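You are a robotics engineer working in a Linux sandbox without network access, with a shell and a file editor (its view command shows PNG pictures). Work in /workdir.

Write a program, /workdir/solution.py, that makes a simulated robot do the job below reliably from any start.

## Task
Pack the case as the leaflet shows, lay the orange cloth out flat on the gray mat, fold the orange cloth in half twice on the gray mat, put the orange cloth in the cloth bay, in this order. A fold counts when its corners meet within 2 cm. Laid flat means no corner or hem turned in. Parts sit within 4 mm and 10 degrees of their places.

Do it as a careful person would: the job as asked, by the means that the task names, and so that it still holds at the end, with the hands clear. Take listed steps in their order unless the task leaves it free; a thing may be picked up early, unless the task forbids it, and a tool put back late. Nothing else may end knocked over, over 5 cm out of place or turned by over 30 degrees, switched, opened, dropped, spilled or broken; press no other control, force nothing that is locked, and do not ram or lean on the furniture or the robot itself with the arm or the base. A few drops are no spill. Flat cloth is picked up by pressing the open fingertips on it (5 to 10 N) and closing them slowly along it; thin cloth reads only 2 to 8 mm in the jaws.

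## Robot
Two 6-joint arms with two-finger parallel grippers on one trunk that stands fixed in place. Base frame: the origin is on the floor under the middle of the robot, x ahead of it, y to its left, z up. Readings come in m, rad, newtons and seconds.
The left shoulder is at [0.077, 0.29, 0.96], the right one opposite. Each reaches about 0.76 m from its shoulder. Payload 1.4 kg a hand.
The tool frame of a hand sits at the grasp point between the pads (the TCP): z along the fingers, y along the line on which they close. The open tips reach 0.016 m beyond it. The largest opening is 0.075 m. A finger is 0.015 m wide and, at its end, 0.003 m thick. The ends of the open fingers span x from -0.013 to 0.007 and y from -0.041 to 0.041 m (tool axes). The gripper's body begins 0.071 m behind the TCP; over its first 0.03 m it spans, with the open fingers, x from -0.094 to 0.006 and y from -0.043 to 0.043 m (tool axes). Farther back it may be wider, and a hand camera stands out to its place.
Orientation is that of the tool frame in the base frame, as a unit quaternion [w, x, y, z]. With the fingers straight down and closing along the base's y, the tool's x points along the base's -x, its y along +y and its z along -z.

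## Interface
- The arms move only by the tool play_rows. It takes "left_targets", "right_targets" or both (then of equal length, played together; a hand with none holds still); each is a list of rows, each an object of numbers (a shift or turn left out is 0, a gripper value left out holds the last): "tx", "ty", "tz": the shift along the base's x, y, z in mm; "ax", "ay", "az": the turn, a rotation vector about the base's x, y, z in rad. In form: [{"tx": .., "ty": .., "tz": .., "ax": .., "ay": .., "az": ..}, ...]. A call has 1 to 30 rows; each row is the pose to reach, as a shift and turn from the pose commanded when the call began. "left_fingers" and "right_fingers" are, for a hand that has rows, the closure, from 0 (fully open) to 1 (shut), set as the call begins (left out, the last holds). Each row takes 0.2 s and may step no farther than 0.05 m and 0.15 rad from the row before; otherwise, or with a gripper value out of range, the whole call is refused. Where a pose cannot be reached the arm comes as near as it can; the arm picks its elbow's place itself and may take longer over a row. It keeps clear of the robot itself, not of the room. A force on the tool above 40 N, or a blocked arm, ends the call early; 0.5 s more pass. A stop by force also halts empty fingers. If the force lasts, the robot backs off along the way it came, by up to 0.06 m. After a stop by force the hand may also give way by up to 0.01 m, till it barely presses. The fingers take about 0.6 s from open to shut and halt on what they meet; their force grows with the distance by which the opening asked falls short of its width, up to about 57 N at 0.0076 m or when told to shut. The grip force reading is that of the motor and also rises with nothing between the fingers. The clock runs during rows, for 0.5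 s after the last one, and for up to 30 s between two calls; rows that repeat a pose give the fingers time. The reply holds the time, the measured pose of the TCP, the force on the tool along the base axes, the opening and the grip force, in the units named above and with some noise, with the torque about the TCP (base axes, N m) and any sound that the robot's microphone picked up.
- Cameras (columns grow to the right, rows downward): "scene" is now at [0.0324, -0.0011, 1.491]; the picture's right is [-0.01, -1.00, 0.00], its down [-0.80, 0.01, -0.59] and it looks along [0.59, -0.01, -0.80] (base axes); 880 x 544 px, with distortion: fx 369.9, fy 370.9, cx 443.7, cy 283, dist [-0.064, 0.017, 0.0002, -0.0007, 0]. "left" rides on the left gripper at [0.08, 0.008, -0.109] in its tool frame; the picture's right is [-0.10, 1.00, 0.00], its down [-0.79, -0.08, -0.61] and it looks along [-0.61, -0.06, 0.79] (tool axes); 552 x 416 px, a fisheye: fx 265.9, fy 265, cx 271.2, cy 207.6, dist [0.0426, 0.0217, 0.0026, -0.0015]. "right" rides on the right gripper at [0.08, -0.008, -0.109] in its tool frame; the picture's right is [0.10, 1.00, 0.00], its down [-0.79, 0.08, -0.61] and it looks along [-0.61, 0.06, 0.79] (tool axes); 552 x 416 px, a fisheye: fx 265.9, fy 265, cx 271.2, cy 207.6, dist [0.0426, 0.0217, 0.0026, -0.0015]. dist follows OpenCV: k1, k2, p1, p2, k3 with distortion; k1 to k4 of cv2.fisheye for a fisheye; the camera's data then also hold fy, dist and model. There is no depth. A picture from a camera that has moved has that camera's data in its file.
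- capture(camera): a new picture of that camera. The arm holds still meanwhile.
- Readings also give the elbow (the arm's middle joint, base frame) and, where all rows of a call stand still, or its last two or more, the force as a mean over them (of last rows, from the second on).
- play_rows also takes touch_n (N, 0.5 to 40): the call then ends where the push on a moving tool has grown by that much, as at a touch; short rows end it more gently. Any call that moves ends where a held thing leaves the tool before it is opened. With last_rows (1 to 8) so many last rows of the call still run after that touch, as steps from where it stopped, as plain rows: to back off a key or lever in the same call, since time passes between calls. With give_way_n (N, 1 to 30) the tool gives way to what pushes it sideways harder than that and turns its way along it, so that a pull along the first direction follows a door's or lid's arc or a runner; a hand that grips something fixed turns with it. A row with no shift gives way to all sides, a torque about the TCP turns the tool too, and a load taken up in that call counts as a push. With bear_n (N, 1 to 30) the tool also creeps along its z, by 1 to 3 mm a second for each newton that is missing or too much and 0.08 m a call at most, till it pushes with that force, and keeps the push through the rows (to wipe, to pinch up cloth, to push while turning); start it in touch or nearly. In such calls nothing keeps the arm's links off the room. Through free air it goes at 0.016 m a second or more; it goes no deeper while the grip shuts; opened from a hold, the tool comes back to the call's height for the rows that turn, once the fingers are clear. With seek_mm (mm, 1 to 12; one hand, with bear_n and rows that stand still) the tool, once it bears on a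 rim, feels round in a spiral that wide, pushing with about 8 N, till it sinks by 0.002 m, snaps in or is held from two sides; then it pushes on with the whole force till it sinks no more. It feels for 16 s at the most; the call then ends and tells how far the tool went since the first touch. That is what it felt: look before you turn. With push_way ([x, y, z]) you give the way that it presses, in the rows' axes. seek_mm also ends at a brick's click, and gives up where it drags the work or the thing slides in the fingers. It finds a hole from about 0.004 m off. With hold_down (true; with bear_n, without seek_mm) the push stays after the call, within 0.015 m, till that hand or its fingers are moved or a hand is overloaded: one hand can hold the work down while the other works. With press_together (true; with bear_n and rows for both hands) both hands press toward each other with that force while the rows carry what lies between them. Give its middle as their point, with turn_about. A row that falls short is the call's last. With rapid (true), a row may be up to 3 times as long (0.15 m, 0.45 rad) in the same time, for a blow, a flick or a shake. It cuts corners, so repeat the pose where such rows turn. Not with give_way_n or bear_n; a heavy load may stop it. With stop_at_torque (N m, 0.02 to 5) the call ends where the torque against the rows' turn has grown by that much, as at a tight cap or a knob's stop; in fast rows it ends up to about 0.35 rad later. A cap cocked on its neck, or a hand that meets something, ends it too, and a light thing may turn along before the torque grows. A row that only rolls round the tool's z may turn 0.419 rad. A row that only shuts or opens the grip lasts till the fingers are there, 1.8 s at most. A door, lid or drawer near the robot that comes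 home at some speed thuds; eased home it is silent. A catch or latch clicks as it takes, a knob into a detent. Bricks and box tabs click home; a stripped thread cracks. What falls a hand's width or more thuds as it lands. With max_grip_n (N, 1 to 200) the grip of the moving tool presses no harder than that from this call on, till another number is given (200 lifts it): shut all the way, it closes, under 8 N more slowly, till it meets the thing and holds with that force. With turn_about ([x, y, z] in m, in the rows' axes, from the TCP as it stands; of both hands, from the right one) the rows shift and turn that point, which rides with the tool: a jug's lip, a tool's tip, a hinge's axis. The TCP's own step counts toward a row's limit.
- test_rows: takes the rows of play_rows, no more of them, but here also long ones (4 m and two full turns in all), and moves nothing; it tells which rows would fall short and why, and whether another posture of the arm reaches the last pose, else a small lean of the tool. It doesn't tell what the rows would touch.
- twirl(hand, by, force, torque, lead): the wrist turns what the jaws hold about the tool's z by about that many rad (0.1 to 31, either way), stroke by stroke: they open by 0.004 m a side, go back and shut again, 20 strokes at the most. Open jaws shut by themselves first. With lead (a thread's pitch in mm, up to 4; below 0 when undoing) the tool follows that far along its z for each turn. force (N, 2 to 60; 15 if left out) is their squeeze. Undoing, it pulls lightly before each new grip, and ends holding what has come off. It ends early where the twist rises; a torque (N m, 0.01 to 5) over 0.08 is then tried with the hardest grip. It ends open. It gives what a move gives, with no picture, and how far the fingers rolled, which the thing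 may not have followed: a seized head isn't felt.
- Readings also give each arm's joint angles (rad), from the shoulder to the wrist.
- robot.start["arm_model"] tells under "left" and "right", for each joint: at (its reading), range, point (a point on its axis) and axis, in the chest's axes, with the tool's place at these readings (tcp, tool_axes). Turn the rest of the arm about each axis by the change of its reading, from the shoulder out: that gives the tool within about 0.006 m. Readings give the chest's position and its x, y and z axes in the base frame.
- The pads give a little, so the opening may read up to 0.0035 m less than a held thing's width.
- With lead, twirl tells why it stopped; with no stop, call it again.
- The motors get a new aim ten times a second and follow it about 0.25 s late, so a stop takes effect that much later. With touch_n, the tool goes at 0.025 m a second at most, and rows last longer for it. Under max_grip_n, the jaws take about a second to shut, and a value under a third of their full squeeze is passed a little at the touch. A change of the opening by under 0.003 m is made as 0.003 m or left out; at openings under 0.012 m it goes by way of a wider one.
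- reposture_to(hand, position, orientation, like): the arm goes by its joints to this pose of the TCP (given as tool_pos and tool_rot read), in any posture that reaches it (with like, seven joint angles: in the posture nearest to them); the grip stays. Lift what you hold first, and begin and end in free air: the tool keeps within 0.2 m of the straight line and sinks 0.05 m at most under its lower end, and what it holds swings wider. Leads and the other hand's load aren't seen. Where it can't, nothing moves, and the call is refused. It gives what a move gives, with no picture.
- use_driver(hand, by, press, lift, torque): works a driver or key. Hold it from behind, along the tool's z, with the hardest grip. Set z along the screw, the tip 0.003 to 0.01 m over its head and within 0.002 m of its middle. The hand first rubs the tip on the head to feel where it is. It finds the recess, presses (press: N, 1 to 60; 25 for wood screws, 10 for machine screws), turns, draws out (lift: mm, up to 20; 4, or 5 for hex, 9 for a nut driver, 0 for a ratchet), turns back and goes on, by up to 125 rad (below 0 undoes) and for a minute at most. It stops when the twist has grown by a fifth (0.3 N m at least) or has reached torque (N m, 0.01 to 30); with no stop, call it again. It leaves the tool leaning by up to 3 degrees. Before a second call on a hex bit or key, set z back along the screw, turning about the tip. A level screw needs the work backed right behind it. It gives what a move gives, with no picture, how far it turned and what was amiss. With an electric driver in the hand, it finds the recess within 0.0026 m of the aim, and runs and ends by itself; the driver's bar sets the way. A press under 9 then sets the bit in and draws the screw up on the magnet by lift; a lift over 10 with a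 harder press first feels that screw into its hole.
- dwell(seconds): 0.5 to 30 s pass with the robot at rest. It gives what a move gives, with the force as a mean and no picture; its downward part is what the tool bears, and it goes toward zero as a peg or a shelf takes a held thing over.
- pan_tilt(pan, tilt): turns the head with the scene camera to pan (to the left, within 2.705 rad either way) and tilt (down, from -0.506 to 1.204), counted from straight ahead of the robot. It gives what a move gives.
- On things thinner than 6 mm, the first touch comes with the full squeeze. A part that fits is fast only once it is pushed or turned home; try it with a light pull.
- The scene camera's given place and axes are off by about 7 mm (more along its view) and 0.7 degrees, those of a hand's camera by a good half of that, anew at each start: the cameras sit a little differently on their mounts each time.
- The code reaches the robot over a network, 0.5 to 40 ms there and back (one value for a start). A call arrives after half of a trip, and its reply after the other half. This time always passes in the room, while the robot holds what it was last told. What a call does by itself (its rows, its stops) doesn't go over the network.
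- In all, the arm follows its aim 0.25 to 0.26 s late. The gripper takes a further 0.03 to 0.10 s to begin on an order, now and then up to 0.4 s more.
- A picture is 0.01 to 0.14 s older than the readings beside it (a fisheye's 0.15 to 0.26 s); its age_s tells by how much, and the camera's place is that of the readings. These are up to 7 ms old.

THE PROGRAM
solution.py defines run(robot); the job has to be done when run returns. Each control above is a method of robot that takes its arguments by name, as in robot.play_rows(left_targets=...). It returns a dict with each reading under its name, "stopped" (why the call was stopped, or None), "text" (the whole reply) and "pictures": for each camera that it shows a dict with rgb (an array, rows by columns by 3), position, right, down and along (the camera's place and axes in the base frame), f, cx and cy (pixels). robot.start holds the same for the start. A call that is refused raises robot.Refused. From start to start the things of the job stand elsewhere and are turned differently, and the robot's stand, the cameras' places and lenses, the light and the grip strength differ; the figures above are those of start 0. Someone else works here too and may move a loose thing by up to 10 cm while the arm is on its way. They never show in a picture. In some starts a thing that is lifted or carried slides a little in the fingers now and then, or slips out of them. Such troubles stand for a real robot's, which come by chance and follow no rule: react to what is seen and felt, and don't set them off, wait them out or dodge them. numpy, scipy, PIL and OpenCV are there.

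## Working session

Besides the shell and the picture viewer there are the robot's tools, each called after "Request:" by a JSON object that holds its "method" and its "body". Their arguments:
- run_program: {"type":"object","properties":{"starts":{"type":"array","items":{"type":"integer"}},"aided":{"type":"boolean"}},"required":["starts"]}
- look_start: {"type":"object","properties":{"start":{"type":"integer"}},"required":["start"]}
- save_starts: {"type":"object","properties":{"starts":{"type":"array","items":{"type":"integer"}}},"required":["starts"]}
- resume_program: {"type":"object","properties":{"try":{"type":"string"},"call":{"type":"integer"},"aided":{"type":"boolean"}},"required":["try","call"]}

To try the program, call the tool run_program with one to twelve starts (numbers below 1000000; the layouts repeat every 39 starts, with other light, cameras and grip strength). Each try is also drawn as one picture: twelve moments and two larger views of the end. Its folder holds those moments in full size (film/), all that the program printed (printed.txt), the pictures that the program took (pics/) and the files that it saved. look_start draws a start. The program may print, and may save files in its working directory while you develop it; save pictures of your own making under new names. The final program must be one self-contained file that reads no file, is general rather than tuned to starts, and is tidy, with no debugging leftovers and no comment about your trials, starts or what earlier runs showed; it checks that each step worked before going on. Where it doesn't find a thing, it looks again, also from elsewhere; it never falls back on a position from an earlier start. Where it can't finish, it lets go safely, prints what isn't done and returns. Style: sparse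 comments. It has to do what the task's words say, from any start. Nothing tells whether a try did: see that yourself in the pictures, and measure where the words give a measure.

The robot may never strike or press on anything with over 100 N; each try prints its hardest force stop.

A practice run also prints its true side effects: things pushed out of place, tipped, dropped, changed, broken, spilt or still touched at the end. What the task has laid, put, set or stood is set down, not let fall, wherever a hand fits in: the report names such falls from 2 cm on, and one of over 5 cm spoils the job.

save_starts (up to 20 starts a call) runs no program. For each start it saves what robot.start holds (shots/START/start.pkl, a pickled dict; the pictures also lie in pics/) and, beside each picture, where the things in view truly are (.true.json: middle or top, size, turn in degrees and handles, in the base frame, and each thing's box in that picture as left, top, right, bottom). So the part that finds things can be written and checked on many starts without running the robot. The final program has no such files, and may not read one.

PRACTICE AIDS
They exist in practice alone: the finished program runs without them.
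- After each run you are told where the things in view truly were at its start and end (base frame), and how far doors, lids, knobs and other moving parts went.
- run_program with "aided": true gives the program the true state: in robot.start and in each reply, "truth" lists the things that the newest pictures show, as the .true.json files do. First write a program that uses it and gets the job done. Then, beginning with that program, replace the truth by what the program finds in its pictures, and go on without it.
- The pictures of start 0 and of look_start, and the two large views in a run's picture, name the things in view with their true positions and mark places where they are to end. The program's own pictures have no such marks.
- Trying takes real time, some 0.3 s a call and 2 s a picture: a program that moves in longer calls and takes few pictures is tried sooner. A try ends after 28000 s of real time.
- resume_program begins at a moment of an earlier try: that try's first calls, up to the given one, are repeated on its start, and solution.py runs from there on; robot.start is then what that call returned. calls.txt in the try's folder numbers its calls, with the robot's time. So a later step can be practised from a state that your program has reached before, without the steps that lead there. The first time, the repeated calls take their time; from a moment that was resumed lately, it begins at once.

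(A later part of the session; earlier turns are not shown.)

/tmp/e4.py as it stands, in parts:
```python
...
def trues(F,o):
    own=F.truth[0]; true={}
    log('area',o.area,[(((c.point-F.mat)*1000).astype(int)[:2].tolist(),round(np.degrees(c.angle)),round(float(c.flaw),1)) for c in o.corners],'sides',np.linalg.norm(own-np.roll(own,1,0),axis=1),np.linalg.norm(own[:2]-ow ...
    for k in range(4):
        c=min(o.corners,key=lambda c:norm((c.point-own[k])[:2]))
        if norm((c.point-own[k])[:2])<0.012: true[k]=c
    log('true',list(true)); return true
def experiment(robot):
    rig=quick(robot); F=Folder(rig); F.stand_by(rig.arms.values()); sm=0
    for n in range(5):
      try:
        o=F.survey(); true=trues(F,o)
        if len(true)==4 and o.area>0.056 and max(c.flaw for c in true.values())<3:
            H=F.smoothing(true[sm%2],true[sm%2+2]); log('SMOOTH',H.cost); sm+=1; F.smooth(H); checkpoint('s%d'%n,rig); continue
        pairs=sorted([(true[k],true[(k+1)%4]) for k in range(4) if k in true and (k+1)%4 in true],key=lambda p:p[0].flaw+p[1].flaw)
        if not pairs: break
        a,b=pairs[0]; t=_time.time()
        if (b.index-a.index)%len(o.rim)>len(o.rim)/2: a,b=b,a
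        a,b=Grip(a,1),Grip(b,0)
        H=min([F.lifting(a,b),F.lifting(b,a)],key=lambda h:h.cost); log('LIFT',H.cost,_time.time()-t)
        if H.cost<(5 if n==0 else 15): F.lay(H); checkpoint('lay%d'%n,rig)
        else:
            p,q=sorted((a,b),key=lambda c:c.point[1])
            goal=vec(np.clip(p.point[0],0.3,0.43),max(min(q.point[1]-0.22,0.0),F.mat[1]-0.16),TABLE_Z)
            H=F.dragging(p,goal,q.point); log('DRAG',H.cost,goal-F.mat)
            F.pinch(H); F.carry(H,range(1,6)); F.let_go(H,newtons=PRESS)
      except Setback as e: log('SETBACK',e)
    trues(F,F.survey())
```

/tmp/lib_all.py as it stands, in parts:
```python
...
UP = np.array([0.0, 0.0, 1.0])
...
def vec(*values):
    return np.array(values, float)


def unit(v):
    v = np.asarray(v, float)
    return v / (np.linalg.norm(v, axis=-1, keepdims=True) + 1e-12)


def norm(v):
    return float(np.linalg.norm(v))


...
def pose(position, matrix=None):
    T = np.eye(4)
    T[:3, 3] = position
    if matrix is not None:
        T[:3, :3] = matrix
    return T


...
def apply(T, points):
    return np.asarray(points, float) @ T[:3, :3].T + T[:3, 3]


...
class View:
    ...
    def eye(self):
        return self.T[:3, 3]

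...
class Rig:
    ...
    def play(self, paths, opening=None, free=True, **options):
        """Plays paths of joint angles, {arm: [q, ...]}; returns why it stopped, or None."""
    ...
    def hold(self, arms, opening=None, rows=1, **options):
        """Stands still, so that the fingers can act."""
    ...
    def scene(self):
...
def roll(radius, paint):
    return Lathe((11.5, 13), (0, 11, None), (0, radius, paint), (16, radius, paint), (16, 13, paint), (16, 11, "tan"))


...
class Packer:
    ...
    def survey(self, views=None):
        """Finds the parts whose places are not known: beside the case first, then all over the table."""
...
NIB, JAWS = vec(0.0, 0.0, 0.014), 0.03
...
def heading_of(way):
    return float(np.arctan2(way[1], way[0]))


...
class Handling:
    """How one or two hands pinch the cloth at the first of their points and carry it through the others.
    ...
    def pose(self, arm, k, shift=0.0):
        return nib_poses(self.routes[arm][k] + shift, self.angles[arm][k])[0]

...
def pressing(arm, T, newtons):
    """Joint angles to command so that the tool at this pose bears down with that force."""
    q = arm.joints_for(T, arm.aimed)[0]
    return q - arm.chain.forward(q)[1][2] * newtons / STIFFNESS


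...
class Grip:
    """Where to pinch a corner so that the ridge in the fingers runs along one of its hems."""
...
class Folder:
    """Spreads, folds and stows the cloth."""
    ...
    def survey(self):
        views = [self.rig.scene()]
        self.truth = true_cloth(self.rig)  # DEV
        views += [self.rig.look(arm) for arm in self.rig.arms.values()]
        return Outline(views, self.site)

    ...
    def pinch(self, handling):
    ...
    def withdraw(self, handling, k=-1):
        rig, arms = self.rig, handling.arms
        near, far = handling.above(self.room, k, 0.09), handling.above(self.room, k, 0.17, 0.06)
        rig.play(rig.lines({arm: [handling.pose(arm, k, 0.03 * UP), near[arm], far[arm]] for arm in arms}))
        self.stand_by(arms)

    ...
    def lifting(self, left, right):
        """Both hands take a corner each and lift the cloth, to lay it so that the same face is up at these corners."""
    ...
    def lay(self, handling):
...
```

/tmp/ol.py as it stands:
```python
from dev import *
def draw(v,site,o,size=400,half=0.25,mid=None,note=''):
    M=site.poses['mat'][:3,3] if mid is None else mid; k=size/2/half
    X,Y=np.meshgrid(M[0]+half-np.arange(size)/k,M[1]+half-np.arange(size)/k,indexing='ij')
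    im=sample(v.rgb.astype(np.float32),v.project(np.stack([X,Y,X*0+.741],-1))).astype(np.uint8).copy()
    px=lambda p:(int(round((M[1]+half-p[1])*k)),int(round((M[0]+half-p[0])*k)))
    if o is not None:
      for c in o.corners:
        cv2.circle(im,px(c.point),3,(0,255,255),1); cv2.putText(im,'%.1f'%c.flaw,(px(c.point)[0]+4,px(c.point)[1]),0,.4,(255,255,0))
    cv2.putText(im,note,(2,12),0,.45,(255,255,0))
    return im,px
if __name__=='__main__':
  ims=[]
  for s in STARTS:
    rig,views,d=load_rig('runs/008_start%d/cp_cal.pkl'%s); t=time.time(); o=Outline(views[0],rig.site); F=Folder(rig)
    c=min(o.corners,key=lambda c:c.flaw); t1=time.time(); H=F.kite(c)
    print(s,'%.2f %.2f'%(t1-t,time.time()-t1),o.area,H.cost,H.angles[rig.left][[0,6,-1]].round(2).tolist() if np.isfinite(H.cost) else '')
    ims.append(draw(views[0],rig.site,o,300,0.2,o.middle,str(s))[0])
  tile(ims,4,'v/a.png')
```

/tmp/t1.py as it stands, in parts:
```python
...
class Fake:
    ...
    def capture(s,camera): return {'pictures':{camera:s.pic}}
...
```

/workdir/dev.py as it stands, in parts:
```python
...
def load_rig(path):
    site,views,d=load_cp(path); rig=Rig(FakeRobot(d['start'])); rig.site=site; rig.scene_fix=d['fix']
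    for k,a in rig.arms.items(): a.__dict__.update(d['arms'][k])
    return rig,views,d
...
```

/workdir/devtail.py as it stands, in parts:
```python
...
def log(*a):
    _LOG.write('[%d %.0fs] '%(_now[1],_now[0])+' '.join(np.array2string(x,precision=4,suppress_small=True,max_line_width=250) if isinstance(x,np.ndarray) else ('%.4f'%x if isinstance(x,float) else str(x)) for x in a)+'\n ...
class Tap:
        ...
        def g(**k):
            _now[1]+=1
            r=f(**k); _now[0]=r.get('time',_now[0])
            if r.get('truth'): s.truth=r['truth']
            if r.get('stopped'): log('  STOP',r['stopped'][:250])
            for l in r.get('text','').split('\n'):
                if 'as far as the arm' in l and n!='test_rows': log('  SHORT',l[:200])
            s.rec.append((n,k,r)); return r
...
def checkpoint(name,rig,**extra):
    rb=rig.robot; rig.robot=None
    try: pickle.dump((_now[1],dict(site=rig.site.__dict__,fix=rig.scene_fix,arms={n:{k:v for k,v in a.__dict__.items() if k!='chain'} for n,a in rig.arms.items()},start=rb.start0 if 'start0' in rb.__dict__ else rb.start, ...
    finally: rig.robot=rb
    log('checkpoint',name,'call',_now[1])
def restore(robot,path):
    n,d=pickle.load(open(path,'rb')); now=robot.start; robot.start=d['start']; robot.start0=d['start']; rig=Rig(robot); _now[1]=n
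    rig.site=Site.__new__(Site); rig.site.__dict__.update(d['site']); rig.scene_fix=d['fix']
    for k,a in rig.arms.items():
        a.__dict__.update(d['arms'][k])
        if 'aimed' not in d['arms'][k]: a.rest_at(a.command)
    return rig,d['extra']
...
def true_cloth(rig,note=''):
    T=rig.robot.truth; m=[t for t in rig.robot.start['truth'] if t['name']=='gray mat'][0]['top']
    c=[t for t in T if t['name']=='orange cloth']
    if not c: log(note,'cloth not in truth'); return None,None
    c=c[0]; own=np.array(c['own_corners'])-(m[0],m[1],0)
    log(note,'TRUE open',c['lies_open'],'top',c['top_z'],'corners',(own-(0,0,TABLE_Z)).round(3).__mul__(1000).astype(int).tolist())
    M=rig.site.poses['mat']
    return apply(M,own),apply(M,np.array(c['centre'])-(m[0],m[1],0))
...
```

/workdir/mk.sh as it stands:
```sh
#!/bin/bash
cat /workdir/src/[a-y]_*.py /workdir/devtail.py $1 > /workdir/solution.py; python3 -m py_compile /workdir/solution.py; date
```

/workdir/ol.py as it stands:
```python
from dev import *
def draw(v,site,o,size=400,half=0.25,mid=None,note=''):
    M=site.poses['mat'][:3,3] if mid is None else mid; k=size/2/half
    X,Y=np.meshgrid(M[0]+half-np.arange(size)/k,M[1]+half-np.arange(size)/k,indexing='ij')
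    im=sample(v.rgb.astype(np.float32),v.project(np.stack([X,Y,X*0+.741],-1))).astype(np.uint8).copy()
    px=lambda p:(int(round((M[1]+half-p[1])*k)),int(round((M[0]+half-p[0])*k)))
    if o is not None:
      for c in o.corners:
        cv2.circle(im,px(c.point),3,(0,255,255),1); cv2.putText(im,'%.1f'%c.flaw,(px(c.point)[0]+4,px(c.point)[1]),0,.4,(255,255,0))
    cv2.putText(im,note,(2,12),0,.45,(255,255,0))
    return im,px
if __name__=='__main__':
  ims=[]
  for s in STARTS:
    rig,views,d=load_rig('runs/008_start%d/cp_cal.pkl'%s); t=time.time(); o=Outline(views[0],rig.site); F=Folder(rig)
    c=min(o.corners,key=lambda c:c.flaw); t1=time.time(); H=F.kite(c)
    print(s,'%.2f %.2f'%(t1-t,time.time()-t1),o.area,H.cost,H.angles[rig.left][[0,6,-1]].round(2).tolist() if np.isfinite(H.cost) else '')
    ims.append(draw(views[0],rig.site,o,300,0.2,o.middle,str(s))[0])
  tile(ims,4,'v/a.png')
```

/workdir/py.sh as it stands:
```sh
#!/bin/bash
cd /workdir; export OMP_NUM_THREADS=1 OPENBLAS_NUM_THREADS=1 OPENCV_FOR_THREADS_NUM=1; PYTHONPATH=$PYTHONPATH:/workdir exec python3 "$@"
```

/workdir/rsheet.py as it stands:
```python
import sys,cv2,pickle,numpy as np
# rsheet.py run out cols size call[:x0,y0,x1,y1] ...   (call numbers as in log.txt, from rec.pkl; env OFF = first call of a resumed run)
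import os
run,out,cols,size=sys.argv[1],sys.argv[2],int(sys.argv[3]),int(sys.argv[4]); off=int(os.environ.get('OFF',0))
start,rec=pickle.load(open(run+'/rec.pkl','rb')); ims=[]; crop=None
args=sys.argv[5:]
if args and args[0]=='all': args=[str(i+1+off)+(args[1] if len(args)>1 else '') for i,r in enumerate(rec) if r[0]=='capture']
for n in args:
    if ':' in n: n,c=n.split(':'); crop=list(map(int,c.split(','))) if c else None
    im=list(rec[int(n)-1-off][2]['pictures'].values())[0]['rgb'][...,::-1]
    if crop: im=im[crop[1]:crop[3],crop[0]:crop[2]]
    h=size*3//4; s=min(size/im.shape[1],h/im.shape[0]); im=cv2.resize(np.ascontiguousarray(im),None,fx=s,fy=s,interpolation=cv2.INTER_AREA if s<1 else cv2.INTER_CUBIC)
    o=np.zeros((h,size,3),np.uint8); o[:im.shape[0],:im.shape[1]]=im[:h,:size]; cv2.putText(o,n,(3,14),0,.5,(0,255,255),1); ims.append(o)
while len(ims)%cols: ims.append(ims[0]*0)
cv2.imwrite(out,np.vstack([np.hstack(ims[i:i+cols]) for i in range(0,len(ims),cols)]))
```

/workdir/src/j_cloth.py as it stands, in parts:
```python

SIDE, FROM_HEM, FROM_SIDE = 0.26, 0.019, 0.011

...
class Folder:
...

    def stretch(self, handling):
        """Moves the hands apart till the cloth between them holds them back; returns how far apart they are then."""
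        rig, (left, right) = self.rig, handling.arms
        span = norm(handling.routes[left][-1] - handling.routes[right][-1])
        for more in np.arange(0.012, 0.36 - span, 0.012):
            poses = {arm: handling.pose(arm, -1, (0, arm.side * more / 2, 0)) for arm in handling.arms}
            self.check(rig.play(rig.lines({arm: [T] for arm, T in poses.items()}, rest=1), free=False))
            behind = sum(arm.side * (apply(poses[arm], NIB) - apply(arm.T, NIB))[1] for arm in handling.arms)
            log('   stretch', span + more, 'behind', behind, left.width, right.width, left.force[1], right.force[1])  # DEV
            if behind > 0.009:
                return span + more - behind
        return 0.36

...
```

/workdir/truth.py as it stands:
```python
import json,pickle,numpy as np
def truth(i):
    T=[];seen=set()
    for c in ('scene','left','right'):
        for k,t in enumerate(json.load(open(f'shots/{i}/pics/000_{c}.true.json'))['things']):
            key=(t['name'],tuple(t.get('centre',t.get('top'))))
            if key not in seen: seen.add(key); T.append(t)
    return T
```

Request:
{"method": "run_program", "body": {"starts": [7,19,11,33], "aided": true}}

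```text
start 7: the program ran to its end; ended at 166 s after 91 calls; force stops 0; side effects: none; picture: runs/017_start7/film.png
truly, at the start (base frame, m): splicing block middle [0.474, -0.631, 0.755], turned 26.0 degrees; leader roll middle [0.389, -0.611, 0.748], turned 139.0 degrees; leader roll middle [0.383, -0.499, 0.757], turned -84.0 degrees; splicing roll middle [0.292, -0.558, 0.753], turned -172.0 degrees; head brush middle [0.461, -0.47, 0.784], turned 12.0 degrees; oil bottle middle [0.252, -0.619, 0.777], turned -132.0 degrees; head cleaner bottle middle [0.519, -0.488, 0.787], turned -111.0 degrees; swab tube middle [0.355, -0.419, 0.788], turned 50.0 degrees; orange cloth middle [0.414, 0.115, 0.757], its own corners [[0.416, 0.23, 0.741], [0.421, 0.134, 0.741], [0.478, 0.009, 0.741], [0.332, 0.11, 0.741]], 27% lying open; gray mat top [0.395, 0.04, 0.74], turned -90.0 degrees; cloth bay top [0.458, -0.282, 0.753], turned -90.0 degrees; case board middle [0.395, -0.36, 0.744], turned -90.0 degrees; tape care case middle [0.395, -0.282, 0.774], turned -90.0 degrees
truly, at the end (base frame, m): splicing block middle [0.474, -0.631, 0.755], turned 26.0 degrees; leader roll middle [0.389, -0.611, 0.748], turned 139.0 degrees; leader roll middle [0.383, -0.499, 0.757], turned -84.0 degrees; splicing roll middle [0.292, -0.558, 0.753], turned -172.0 degrees; head brush middle [0.461, -0.47, 0.784], turned 12.0 degrees; oil bottle middle [0.252, -0.619, 0.777], turned -132.0 degrees; head cleaner bottle middle [0.519, -0.488, 0.787], turned -111.0 degrees; swab tube middle [0.355, -0.419, 0.788], turned 50.0 degrees; orange cloth middle [0.379, 0.071, 0.741], its own corners [[0.513, 0.2, 0.741], [0.509, -0.064, 0.741], [0.246, -0.059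, 0.741], [0.247, 0.208, 0.741]], 98% lying open; gray mat top [0.395, 0.04, 0.74], turned -90.0 degrees; cloth bay top [0.458, -0.282, 0.753], turned -90.0 degrees; tape care case middle [0.395, -0.282, 0.774], turned -90.0 degrees; case board middle [0.395, -0.36, 0.744], turned -90.0 degrees; case leaflet middle [0.683, -0.161, 0.873], turned -87.0 degrees

start 19: the program ran to its end; ended at 208 s after 108 calls; force stops 0; side effects: none; picture: runs/017_start19/film.png
truly, at the start (base frame, m): splicing block middle [0.546, -0.522, 0.755], turned 172.0 degrees; leader roll middle [0.312, -0.448, 0.756], turned 87.0 degrees; leader roll middle [0.297, -0.342, 0.757], turned -153.0 degrees; splicing roll middle [0.529, -0.344, 0.757], turned -16.0 degrees; head brush middle [0.518, -0.414, 0.784], turned 116.0 degrees; oil bottle middle [0.413, -0.331, 0.786], turned -119.0 degrees; head cleaner bottle middle [0.595, -0.348, 0.787], turned 126.0 degrees; swab tube middle [0.435, -0.509, 0.779], turned -155.0 degrees; orange cloth middle [0.396, 0.195, 0.754], its own corners [[0.374, 0.287, 0.741], [0.415, 0.22, 0.741], [0.476, 0.126, 0.741], [0.303, 0.143, 0.741]], 29% lying open; gray mat top [0.445, 0.14, 0.74], turned -90.0 degrees; cloth bay top [0.508, -0.182, 0.753], turned -90.0 degrees; case board middle [0.445, -0.26, 0.744], turned -90.0 degrees; tape care case middle [0.445, -0.182, 0.774], turned -90.0 degrees
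truly, at the end (base frame, m): leader roll middle [0.312, -0.448, 0.756], turned 87.0 degrees; leader roll middle [0.297, -0.342, 0.757], turned -153.0 degrees; splicing roll middle [0.529, -0.344, 0.757], turned -16.0 degrees; head brush middle [0.518, -0.414, 0.784], turned 116.0 degrees; oil bottle middle [0.413, -0.331, 0.786], turned -119.0 degrees; head cleaner bottle middle [0.595, -0.348, 0.787], turned 126.0 degrees; swab tube middle [0.435, -0.509, 0.779], turned -155.0 degrees; orange cloth middle [0.374, 0.093, 0.742], its own corners [[0.261, -0.049, 0.741], [0.26, 0.205, 0.741], [0.45, 0.238, 0.741], [0.484, -0.015, 0.74]], 83% lying open; gray mat top [0.445, 0.14, 0.74], turned -90.0 degrees; cloth bay top [0.508, -0.182, 0.753], turned -90.0 degrees; tape care case middle [0.445, -0.182, 0.774], turned -90.0 degrees; case board middle [0.445, -0.26, 0.744], turned -90.0 degrees

start 11: the program ran to its end; ended at 37 s after 23 calls; force stops 0; side effects: care cloth is still touched; picture: runs/017_start11/film.png
truly, at the start (base frame, m): splicing block middle [0.434, -0.67, 0.755], turned 62.0 degrees; leader roll middle [0.207, -0.484, 0.757], turned 75.0 degrees; leader roll middle [0.252, -0.6, 0.756], turned 1.0 degrees; splicing roll middle [0.301, -0.478, 0.757], turned 39.0 degrees; head brush middle [0.297, -0.68, 0.775], turned 38.0 degrees; oil bottle middle [0.369, -0.494, 0.786], turned 21.0 degrees; head cleaner bottle middle [0.481, -0.498, 0.787], turned -90.0 degrees; swab tube middle [0.492, -0.585, 0.788], turned 2.0 degrees; orange cloth middle [0.332, 0.11, 0.757], its own corners [[0.339, 0.215, 0.741], [0.339, 0.137, 0.74], [0.395, -0.011, 0.741], [0.249, 0.132, 0.741]], 31% lying open; gray mat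 top [0.345, -0.01, 0.74], turned -90.0 degrees; cloth bay top [0.408, -0.332, 0.753], turned -90.0 degrees; case board middle [0.345, -0.41, 0.744], turned -90.0 degrees; tape care case middle [0.345, -0.332, 0.774], turned -90.0 degrees; case leaflet middle [0.664, -0.058, 0.873], turned -84.0 degrees
truly, at the end (base frame, m): splicing block middle [0.434, -0.67, 0.755], turned 62.0 degrees; leader roll middle [0.207, -0.484, 0.757], turned 75.0 degrees; leader roll middle [0.252, -0.6, 0.756], turned 1.0 degrees; head brush middle [0.297, -0.68, 0.775], turned 38.0 degrees; head cleaner bottle middle [0.481, -0.498, 0.787], turned -90.0 degrees; swab tube middle [0.492, -0.585, 0.788], turned 2.0 degrees; orange cloth middle [0.332, 0.102, 0.769], its own corners [[0.341, 0.214, 0.743], [0.337, 0.131, 0.74], [0.383, 0.014, 0.807], [0.265, 0.125, 0.791]], 29% lying open; gray mat top [0.345, -0.01, 0.74], turned -90.0 degrees; cloth bay top [0.408, -0.332, 0.753], turned -90.0 degrees; case leaflet middle [0.664, -0.058, 0.873], turned -84.0 degrees; tape care case middle [0.345, -0.332, 0.774], turned -90.0 degrees; case board middle [0.345, -0.41, 0.744], turned -90.0 degrees

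start 33: the program ran to its end; ended at 100 s after 51 calls; force stops 0; side effects: none; picture: runs/017_start33/film.png
truly, at the start (base frame, m): splicing block middle [0.289, -0.465, 0.751], turned -8.0 degrees; leader roll middle [0.307, -0.332, 0.757], turned -90.0 degrees; leader roll middle [0.227, -0.332, 0.757], turned -90.0 degrees; splicing roll middle [0.277, -0.525, 0.748], turned 130.0 degrees; head brush middle [0.337, -0.501, 0.775], turned -47.0 degrees; oil bottle middle [0.334, -0.406, 0.786], turned 78.0 degrees; head cleaner bottle middle [0.459, -0.37, 0.787], turned 124.0 degrees; swab tube middle [0.478, -0.501, 0.779], turned -132.0 degrees; orange cloth middle [0.319, 0.226, 0.754], its own corners [[0.321, 0.34, 0.741], [0.332, 0.266, 0.741], [0.402, 0.136, 0.741], [0.24, 0.218, 0.741]], 30% lying open; gray mat top [0.345, 0.14, 0.74], turned -90.0 degrees; cloth bay top [0.408, -0.182, 0.753], turned -90.0 degrees; case board middle [0.345, -0.26, 0.744], turned -90.0 degrees; tape care case middle [0.345, -0.182, 0.774], turned -90.0 degrees; case leaflet middle [0.664, 0.015, 0.873], turned -89.0 degrees; blue t-shirt middle [0.635, -0.446, 0.775], its own corners (two of the hem, then the upper outer ends) [[0.63, -0.527, 0.742], [0.612, -0.451, 0.741], [0.733, -0.43, 0.741], [0.562, -0.507, 0.743]], the middle of its top edge [0.688, -0.354, 0.742], 17% lying open
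truly, at the end (base frame, m): splicing block middle [0.289, -0.465, 0.751], turned -8.0 degrees; leader roll middle [0.307, -0.332, 0.757], turned -90.0 degrees; leader roll middle [0.227, -0.332, 0.757], turned -90.0 degrees; splicing roll middle [0.277, -0.525, 0.748], turned 130.0 degrees; head brush middle [0.337, -0.501, 0.775], turned -47.0 degrees; oil bottle middle [0.334, -0.406, 0.786], turned 78.0 degrees; head cleaner bottle middle [0.459, -0.37, 0.787], turned 124.0 degrees; swab tube middle [0.478, -0.501, 0.779], turned -132.0 degrees; orange cloth middle [0.349, 0.081, 0.742], its own corners [[0.457, 0.21, 0.741], [0.461, -0.048, 0.741], [0.273, -0.047, 0.746], [0.236, 0.206, 0.741]], 84% lying open; gray mat top [0.345, 0.14, 0.74], turned -90.0 degrees; cloth bay top [0.408, -0.182, 0.753], turned -90.0 degrees; tape care case middle [0.345, -0.182, 0.774], turned -90.0 degrees; case board middle [0.345, -0.26, 0.744], turned -90.0 degrees
```

```bash
cd /workdir; grep -h -E "shut|slid|STOP|SHORT|SETBACK|LIFT|Error|Unfin|SMOOTH|sides" runs/017_start{7,19,33}/log.txt | sed 's/area.*sides/sides/' | cut -c1-100 | paste - - | head -70; tail -25 runs/017_start11/log.txt | cut -c1-200; ./py.sh osheet.py v/a.png 6 266 017_start7 017_start19 017_start33
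```

```text
[7 12s] sides [0.1465 0.0961 0.1374 0.1775] [0.2295 0.0922]	[7 12s] LIFT 5.2505 1.4010
[14 29s]   shut right 0.0022 7.3000	[22 43s] sides [0.2058 0.1216 0.2016 0.1975] [0.2777 0.086 ]
[22 43s] LIFT 4.4918 0.9087	[30 62s]   shut left 0.0016 56.9000
[30 62s]   shut right 0.0023 5.6000	[47 90s] sides [0.259  0.1815 0.2088 0.2633] [0.377  0.2313]
[47 90s] LIFT 2.9281 2.2223	[55 111s]   shut left 0.0020 15.2000
[55 111s]   shut right 0.0021 15.4000	[67 134s] sides [0.26   0.2621 0.235  0.259 ] [0.367  0.3511]
[67 134s] SMOOTH 0.1111	[74 145s]   slid left [17.1495 12.4694  1.8219] [-6.8 -0.2  4.3]
[74 145s]   slid right [-11.0486  -7.6451   3.0693] [2.9 2.6 5. ]	[79 150s] sides [0.2622 0.2626 0.2512 0.2611] [0.3818 0.3508]
[79 150s] SMOOTH 0.1727	[86 161s]   slid left [-6.2042 11.1048  2.9987] [ 3.3 -3.2  7.3]
[86 161s]   slid right [ 13.2094 -14.5269   2.086 ] [-5.3 -1.3  4.3]	[91 166s] sides [0.2661 0.264  0.263  0.267 ] [0.372  0.3777]
[7 12s] sides [0.1606 0.0785 0.1121 0.1738] [0.1906 0.1359]	[7 12s] LIFT 3.6638 1.1659
[15 26s]   shut left 0.0017 50.2000	[15 26s]   shut right 0.0017 49.9000
[34 58s] sides [0.2267 0.259  0.2021 0.2535] [0.3429 0.3246]	[34 58s] LIFT 3.0272 1.6433
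[42 77s]   shut left 0.0017 50.4000	[42 77s]   shut right 0.0022 13.5000
[54 100s] sides [0.2187 0.26   0.2074 0.2562] [0.3432 0.3258]	[54 100s] LIFT 3.0675 1.3635
[62 119s]   shut left 0.0000 38.7000	[62 119s]   shut right 0.0022 6.6000
[65 128s] SETBACK the cloth was not pinched	[68 128s] sides [0.2171 0.2591 0.2128 0.2563] [0.3448 0.3261]
[68 128s] LIFT 3.0399 1.0481	[76 146s]   shut left 0.0017 49.9000
[76 146s]   shut right 0.0022 6.1000	[88 170s] sides [0.2247 0.2611 0.2103 0.2541] [0.3473 0.3265]
[88 170s] LIFT 3.1052 1.7894	[96 185s]   shut left 0.0020 50.1000
[96 185s]   shut right 0.0017 49.7000	[108 208s] sides [0.2256 0.254  0.1928 0.2553] [0.3436 0.314 ]
[7 12s] sides [0.1464 0.0748 0.1476 0.1816] [0.2195 0.1038]	[7 12s] LIFT 5.1143 2.0347
[14 31s]   shut left 0.0022 6.9000	[22 49s] sides [0.1671 0.0795 0.2091 0.1985] [0.2793 0.0969]
[22 49s] LIFT 4.4024 1.8388	[30 69s]   shut left 0.0016 50.3000
[30 69s]   shut right 0.0022 10.5000	[48 99s] sides [0.221  0.258  0.1881 0.2557] [0.3161 0.3393]
[51 99s] sides [0.221  0.258  0.1881 0.2557] [0.3161 0.3393]	
[5 13s]  TRUE open 0.3100 top 0.7940 corners [[-6, 225, 1], [-6, 147, 0], [50, -1, 1], [-96, 142, 1]]
[7 13s] area 0.0219 [([48, -1], 79, 1.2), ([55, 200], 100, 1.6), ([-1, 227], 54, 3.9), ([-99, 141], 92, 0.7)] sides [0.1224 0.078  0.1582 0.2044] [0.2328 0.0901]
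[7 13s] true [0, 2, 3]
[7 13s] LIFT 3.6244 2.1954
[7 13s] pinch [('left', [34, 15], [0.18, 0.0, 0.0], [1.28, -0.3, 0.25], np.float64(1.39)), ('right', [-83, 126], [1.35, 0.6, 0.0], [-1.2, -0.3, 0.0], np.float64(-2.92))] cost 3.6244
[13 26s]   pressed left miss [-0.5 -0.2 -1.8  3.3 -0.5 -2.2] F [ 2.9 -1.7  9.1]
[13 26s]   pressed right miss [-2.9 -1.3 -2.1 -7.5  6.7 -1.3] F [-1.6 -0.6 10.3]
[15 33s]   shut left 0.0021 13.6000
[15 33s]   shut right 0.0021 8.4000
[16 34s]   SHORT right hand out of reach, approached as far as the arm can: row 4 (row 4: the arm would meet the robot's body; short by 0.005 m and 0.035 rad)
[16 34s]   carried left 0.0021 14.3000 miss [ 153.3 -125.6 -210.8  355.    34.  -914.6] F [-3.4  2.3 -1.4]
[16 34s]   carried right 0.0020 7.8000 miss [   34.7   138.4  -214.7  -116.9 -1223.9  1969.7] F [ 1.6 -0.7 -2.7]
[17 36s]   SHORT right hand out of reach, approached as far as the arm can: row 1 (row 1: the arm would meet the robot's body; short by 0.013 m and 0.14 rad)
[17 36s] SETBACK the arm fell short
[18 36s]  TRUE open 0.2900 top 0.8230 corners [[-4, 224, 3], [-8, 141, 0], [38, 24, 67], [-80, 135, 51]]
[20 36s] area 0.0025 [([-217, -510], 102, 1.3)] sides [0.1265 0.0832 0.1425 0.1628] [0.2141 0.0884]
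[20 36s] true []
[21 36s]  TRUE open 0.2900 top 0.8230 corners [[-4, 224, 3], [-8, 141, 0], [38, 24, 67], [-80, 135, 51]]
[23 36s] area 0.0024 [([-216, -509], 96, 1.1)] sides [0.1265 0.0832 0.1425 0.1628] [0.2141 0.0884]
[23 36s] true []
[23 36s] wall 72.7821
```

View /workdir/v/a.png

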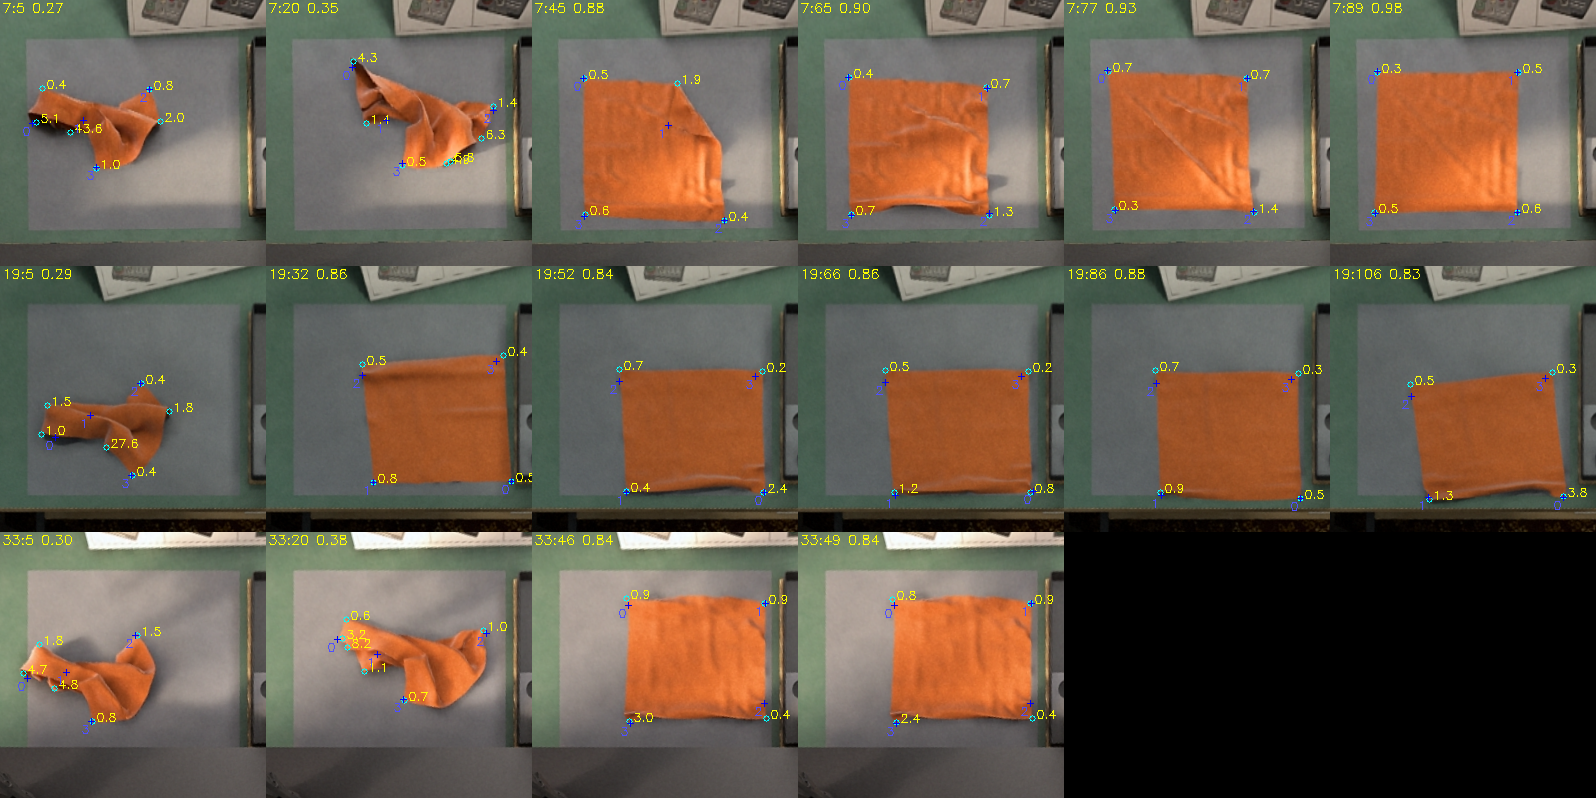

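```bash
cd /workdir && grep checkpoint runs/017_start19/log.txt; python3 - <<'E'
s=open('/tmp/e4.py').read()
t=s[:s.index('def experiment')]+'''
def experiment(robot):
    rig,_=restore(robot,'/workdir/runs/017_start19/cp_lay1.pkl'); F=Folder(rig)
    o=F.survey(); true=trues(F,o)
    a,b=true[0],true[1]
    if (b.index-a.index)%len(o.rim)>len(o.rim)/2: a,b=b,a
    a,b=Grip(a,1),Grip(b,0)
    H=min([F.lifting(a,b),F.lifting(b,a)],key=lambda h:h.cost)
    old=F.carry
    def carry(h,keys,step=0.025,rest=1):
        for k in keys:
            old(h,[k],step,0)
            if k>0 or h is not H:
                rig.scene(); true_cloth(rig,'k%d'%k); rig.robot.capture(camera='left')
    F.carry=carry
    F.lay(H); trues(F,F.survey())
'''
open('/tmp/e5.py','w').write(t)
E
./mk.sh /tmp/e5.py
```

```text
[31 58s] checkpoint lay0 call 31
[51 100s] checkpoint lay1 call 51
[85 170s] checkpoint lay3 call 85
[105 208s] checkpoint lay4 call 105
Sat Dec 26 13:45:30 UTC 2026
```

Request:
{"method": "resume_program", "body": {"try": "runs/017_start19", "call": 51, "aided": true}}

```text
start 19: the program ran to its end; ended at 150 s after 60 calls; force stops 0; side effects: none; picture: runs/018_start19/film.png
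truly, at the start (base frame, m): splicing block middle [0.546, -0.522, 0.755], turned 172.0 degrees; leader roll middle [0.312, -0.448, 0.756], turned 87.0 degrees; leader roll middle [0.297, -0.342, 0.757], turned -153.0 degrees; splicing roll middle [0.529, -0.344, 0.757], turned -16.0 degrees; head brush middle [0.518, -0.414, 0.784], turned 116.0 degrees; oil bottle middle [0.413, -0.331, 0.786], turned -119.0 degrees; head cleaner bottle middle [0.595, -0.348, 0.787], turned 126.0 degrees; swab tube middle [0.435, -0.509, 0.779], turned -155.0 degrees; orange cloth middle [0.396, 0.195, 0.754], its own corners [[0.374, 0.287, 0.741], [0.415, 0.22, 0.741], [0.476, 0.126, 0.741], [0.303, 0.143, 0.741]], 29% lying open; gray mat top [0.445, 0.14, 0.74], turned -90.0 degrees; cloth bay top [0.508, -0.182, 0.753], turned -90.0 degrees; case board middle [0.445, -0.26, 0.744], turned -90.0 degrees; tape care case middle [0.445, -0.182, 0.774], turned -90.0 degrees
truly, at the end (base frame, m): leader roll middle [0.312, -0.448, 0.756], turned 87.0 degrees; leader roll middle [0.297, -0.342, 0.757], turned -153.0 degrees; splicing roll middle [0.529, -0.344, 0.757], turned -16.0 degrees; head brush middle [0.518, -0.414, 0.784], turned 116.0 degrees; oil bottle middle [0.413, -0.331, 0.786], turned -119.0 degrees; head cleaner bottle middle [0.595, -0.348, 0.787], turned 126.0 degrees; swab tube middle [0.435, -0.509, 0.779], turned -155.0 degrees; orange cloth middle [0.371, 0.095, 0.742], its own corners [[0.262, -0.053, 0.741], [0.253, 0.209, 0.741], [0.446, 0.24, 0.741], [0.482, -0.013, 0.74]], 86% lying open; gray mat top [0.445, 0.14, 0.74], turned -90.0 degrees; cloth bay top [0.508, -0.182, 0.753], turned -90.0 degrees; tape care case middle [0.445, -0.182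, 0.774], turned -90.0 degrees; case board middle [0.445, -0.26, 0.744], turned -90.0 degrees
```

```bash
cd /workdir; grep -E "TRUE" runs/018_start19/log.txt | cut -c1-150; N=$(grep -E "k[0-9] TRUE" runs/018_start19/log.txt | sed 's/^\[\([0-9]*\) .*/\1/' | tr '\n' ' '); set -- $N; OFF=51 python3 rsheet.py runs/018_start19 v/a.png 5 320 $1:290,100,590,400 ${@:2} $(($6+1)):0,0,552,416 $(($7+1))
```

```text
[52 0s]  TRUE open 0.8400 top 0.7580 corners [[-175, -187, 1], [-174, 73, 1], [33, 86, 1], [43, -170, 0]]
[64 120s] k1 TRUE open 0.7900 top 0.7860 corners [[-154, -188, 27], [-160, 72, 34], [12, 96, 1], [43, -157, 0]]
[67 121s] k2 TRUE open 0.5900 top 0.8620 corners [[-132, -188, 104], [-128, 71, 110], [-1, 89, 1], [15, -165, 0]]
[70 123s] k3 TRUE open 0.3500 top 0.9440 corners [[-76, -187, 188], [-75, 66, 189], [-16, 84, 1], [-4, -170, 0]]
[73 124s] k4 TRUE open 0.2000 top 1.0100 corners [[5, -182, 254], [5, 65, 255], [39, 87, 42], [28, -169, 36]]
[76 126s] k5 TRUE open 0.1500 top 1.0300 corners [[109, -177, 262], [107, 58, 269], [134, 76, 53], [134, -180, 59]]
[82 131s] k0 TRUE open 0.1000 top 1.0190 corners [[109, -186, 254], [107, 71, 260], [116, 78, 44], [115, -178, 49]]
[85 132s] k1 TRUE open 0.0800 top 0.9950 corners [[79, -188, 235], [82, 73, 233], [82, 78, 17], [73, -178, 23]]
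[88 134s] k2 TRUE open 0.3000 top 0.9360 corners [[28, -191, 178], [26, 72, 178], [81, 81, 1], [83, -173, 0]]
[91 136s] k3 TRUE open 0.4900 top 0.8660 corners [[-32, -189, 108], [-28, 74, 114], [81, 81, 1], [81, -172, 0]]
[94 137s] k4 TRUE open 0.7200 top 0.8040 corners [[-90, -190, 49], [-94, 74, 52], [77, 82, 1], [81, -172, 0]]
[97 138s] k5 TRUE open 0.7900 top 0.7690 corners [[-130, -191, 14], [-141, 73, 17], [40, 93, 1], [66, -161, 0]]
[100 139s] k6 TRUE open 0.8000 top 0.7620 corners [[-148, -190, 6], [-160, 73, 10], [21, 97, 1], [52, -155, 0]]
[103 140s] k7 TRUE open 0.8100 top 0.7570 corners [[-161, -190, 1], [-172, 74, 4], [6, 99, 1], [41, -153, 0]]
[109 150s]  TRUE open 0.8600 top 0.7520 corners [[-183, -193, 1], [-192, 69, 1], [1, 100, 1], [37, -153, 0]]
```

View /workdir/v/a.png

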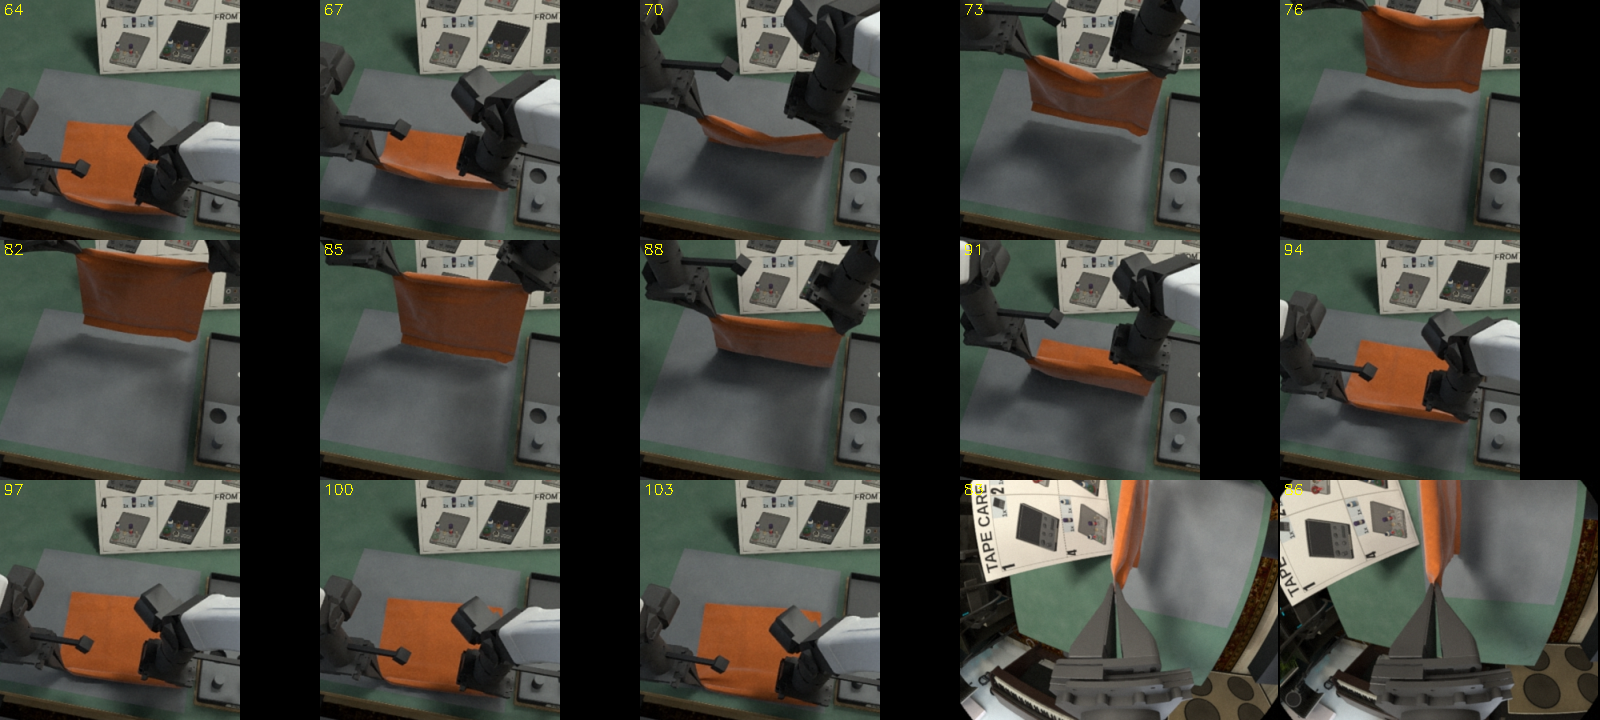

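```bash
cd /workdir
grep checkpoint runs/017_start7/log.txt; python3 - <<'E'
s=open('src/j_cloth.py').read()
s=s.replace("SIDE, FROM_HEM, FROM_SIDE = 0.26,","SIDE, FROM_HEM, FROM_SIDE = 0.265,")
s=s.replace('''    def stretch(self''','''    def folding(self, grips, goals, height):
        """The hands take the cloth at the grips and carry it over to the goals."""
        turn = np.linspace(0, np.pi, 7)
        runs, heights = (turn / np.pi + (1 - np.cos(turn)) / 2) / 2, height * np.sin(turn) + 0.005 * turn / np.pi
        routes = {arm: grip.point + np.outer(runs, goals[arm] - grip.point) + np.outer(heights, UP) for arm, grip in grips.items()}
        return Handling(self.room, routes, {arm: grip.closing for arm, grip in grips.items()}, slack=0.3)

    def stretch(self''')
open('src/j_cloth.py','w').write(s)
E
cat > /tmp/pl2.py <<'E'
from dev import *
class C:
    def __init__(s,p,c): s.point=p; s.inward=unit(np.sign(c-p)*(1,1,0))
def grip(c,other):
    return max((Grip(c,h) for h in (0,1)),key=lambda g:g.along@(other.point-c.point))
for s in (0,8,11,7):
    rig,views,d=load_rig('runs/008_start%d/cp_cal.pkl'%s); F=Folder(rig); L,R=rig.left,rig.right; h=SIDE/2
    def opts(c,hx,hy,axis,name):
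      out=[]
      for sg in (1,-1):
        u=np.eye(3)[axis]*sg; v=np.eye(3)[1-axis]; hu,hv=(hx,hy) if axis==0 else (hy,hx)
        a,b=C(c+u*hu+v*hv,c),C(c+u*hu-v*hv,c)
        for p,q in ((a,b),(b,a)):
            G={L:grip(p,q),R:grip(q,p)}; H=F.folding(G,{k:g.point-u*(2*hu-0.052) for k,g in G.items()},0.07)
            out.append(round(H.cost,1))
      print(s,name,out)
    c=F.centre
    opts(c,h,h,0,'f1 x'); opts(c,h,h,1,'f1 y')
    for sg in (1,-1): opts(c+(0,sg*h/2,0),h,h/2,0,'f2 x %d'%sg); opts(c+(sg*h/2,0,0),h/2,h,1,'f2 y %d'%sg)
E
./py.sh /tmp/pl2.py
```

```text
[44 90s] checkpoint lay1 call 44
[64 134s] checkpoint lay2 call 64
[76 150s] checkpoint s3 call 76
[88 166s] checkpoint s4 call 88
0 f1 x [0.2, inf, 0.2, inf]
0 f1 y [inf, inf, 3.0, 5.3]
0 f2 x 1 [2.4, inf, 2.4, inf]
0 f2 y 1 [inf, inf, inf, inf]
0 f2 x -1 [2.3, inf, 2.3, inf]
0 f2 y -1 [inf, inf, inf, inf]
8 f1 x [0.2, inf, 0.1, inf]
8 f1 y [inf, inf, inf, inf]
8 f2 x 1 [2.4, inf, 2.4, inf]
8 f2 y 1 [inf, inf, inf, inf]
8 f2 x -1 [2.3, inf, 2.3, inf]
8 f2 y -1 [inf, inf, inf, inf]
11 f1 x [0.1, inf, 0.1, inf]
11 f1 y [inf, inf, inf, inf]
11 f2 x 1 [2.3, inf, 2.3, inf]
11 f2 y 1 [inf, inf, inf, inf]
11 f2 x -1 [2.3, inf, 2.3, inf]
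11 f2 y -1 [inf, inf, inf, inf]
7 f1 x [0.1, inf, 0.1, inf]
7 f1 y [inf, inf, inf, 5.4]
7 f2 x 1 [2.3, inf, 2.3, inf]
7 f2 y 1 [inf, inf, inf, inf]
7 f2 x -1 [2.4, inf, 2.4, inf]
7 f2 y -1 [inf, inf, inf, inf]
```

```bash
cd /workdir && cat > /tmp/common.py <<'E'
PICS=0
PRESS=3.0
def trues(F,o):
    own=F.truth[0]; true={}
    log('area',o.area,[(((c.point-F.mat)*1000).astype(int)[:2].tolist(),round(np.degrees(c.angle)),round(float(c.flaw),1)) for c in o.corners],'sides',np.linalg.norm(own-np.roll(own,1,0),axis=1),np.linalg.norm(own[:2]-own[2:],axis=1))
    for k in range(4):
        c=min(o.corners,key=lambda c:norm((c.point-own[k])[:2]))
        if norm((c.point-own[k])[:2])<0.012: true[k]=c
    log('true',list(true)); return true
def grip(c,other):
    return max((Grip(c,h) for h in (0,1)),key=lambda g:g.along@(other.point-c.point))
def quad(o):
    """far left, far right, near right, near left"""
    return [max(o.corners,key=lambda c:c.point@vec(x,y,0)) for x,y in ((1,1),(1,-1),(-1,-1),(-1,1))]
class G:
    def __init__(s,p,into): s.point=p; s.into=into; s.closing=heading_of(into)
def shots(F,note,arms=()):
    F.rig.scene(); true_cloth(F.rig,note)
    for a in arms: F.rig.robot.capture(camera=a.name)
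def slide(F,H,k,way,newtons):
    F.rig.play({arm:[pressing(arm,H.pose(arm,k,share*way-0.004*UP),newtons) for share in np.r_[np.linspace(0,1,6),1]] for arm in H.arms},free=False)
    for a in H.arms: log('  slid',a.name,(apply(a.T,NIB)-H.routes[a][k])*1000,a.force)
E
cat /tmp/common.py - > /tmp/e5.py <<'E'
def experiment(robot):
    rig,_=restore(robot,'/workdir/runs/017_start7/cp_s4.pkl'); F=Folder(rig); L,R=rig.left,rig.right
    o=F.survey(); trues(F,o); fl,fr,nr,nl=quad(o)
    grips={L:grip(fl,fr),R:grip(fr,fl)}; ends={L:grip(nl,nr),R:grip(nr,nl)}
    H=F.folding(grips,{a:g.point+0.014*g.into for a,g in ends.items()},0.07)
    F.pinch(H); shots(F,'pinched',H.arms); F.carry(H,range(1,4),0.02,0); shots(F,'top',H.arms); F.carry(H,range(4,7),0.02); shots(F,'arrived',H.arms)
    rig.hold(H.arms,0.034,1); shots(F,'opened',H.arms); F.withdraw(H)
    o=F.survey(); trues(F,o); checkpoint('f1',rig)
    fl,fr,nr,nl=quad(o); into=unit(fr.point+nr.point-fl.point-nl.point)
    g=G((fl.point+nl.point)/2+0.019*into,into)
    H=F.folding({L:g},{L:(fr.point+nr.point)/2-0.033*into},0.07)
    F.pinch(H); shots(F,'pinched',H.arms); F.carry(H,range(1,4),0.02,0); shots(F,'top',H.arms); F.carry(H,range(4,7),0.02); shots(F,'arrived',H.arms)
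    rig.hold(H.arms,0.034,1); shots(F,'opened',H.arms); F.withdraw(H)
    o=F.survey(); trues(F,o)
E
./mk.sh /tmp/e5.py
```

```text
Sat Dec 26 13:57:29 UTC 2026
```

Request:
{"method": "resume_program", "body": {"try": "runs/017_start7", "call": 88, "aided": true}}

```text
start 7: the program ran to its end; ended at 225 s after 54 calls; force stops 0; side effects: none; picture: runs/019_start7/film.png
truly, at the start (base frame, m): splicing block middle [0.474, -0.631, 0.755], turned 26.0 degrees; leader roll middle [0.389, -0.611, 0.748], turned 139.0 degrees; leader roll middle [0.383, -0.499, 0.757], turned -84.0 degrees; splicing roll middle [0.292, -0.558, 0.753], turned -172.0 degrees; head brush middle [0.461, -0.47, 0.784], turned 12.0 degrees; oil bottle middle [0.252, -0.619, 0.777], turned -132.0 degrees; head cleaner bottle middle [0.519, -0.488, 0.787], turned -111.0 degrees; swab tube middle [0.355, -0.419, 0.788], turned 50.0 degrees; orange cloth middle [0.414, 0.115, 0.757], its own corners [[0.416, 0.23, 0.741], [0.421, 0.134, 0.741], [0.478, 0.009, 0.741], [0.332, 0.11, 0.741]], 27% lying open; gray mat top [0.395, 0.04, 0.74], turned -90.0 degrees; cloth bay top [0.458, -0.282, 0.753], turned -90.0 degrees; case board middle [0.395, -0.36, 0.744], turned -90.0 degrees; tape care case middle [0.395, -0.282, 0.774], turned -90.0 degrees
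truly, at the end (base frame, m): splicing block middle [0.474, -0.631, 0.755], turned 26.0 degrees; leader roll middle [0.389, -0.611, 0.748], turned 139.0 degrees; leader roll middle [0.383, -0.499, 0.757], turned -84.0 degrees; splicing roll middle [0.292, -0.558, 0.753], turned -172.0 degrees; head brush middle [0.461, -0.47, 0.784], turned 12.0 degrees; oil bottle middle [0.252, -0.619, 0.777], turned -132.0 degrees; head cleaner bottle middle [0.519, -0.488, 0.787], turned -111.0 degrees; swab tube middle [0.355, -0.419, 0.788], turned 50.0 degrees; orange cloth middle [0.308, 0.032, 0.746], its own corners [[0.297, -0.049, 0.744], [0.286, -0.053, 0.744], [0.253, -0.054, 0.741], [0.224, 0.124, 0.741]], 31% lying open; gray mat top [0.395, 0.04, 0.74], turned -90.0 degrees; cloth bay top [0.458, -0.282, 0.753], turned -90.0 degrees; tape care case middle [0.395, -0.282, 0.774], turned -90.0 degrees; case board middle [0.395, -0.36, 0.744], turned -90.0 degrees; case leaflet middle [0.683, -0.161, 0.873], turned -87.0 degrees
```

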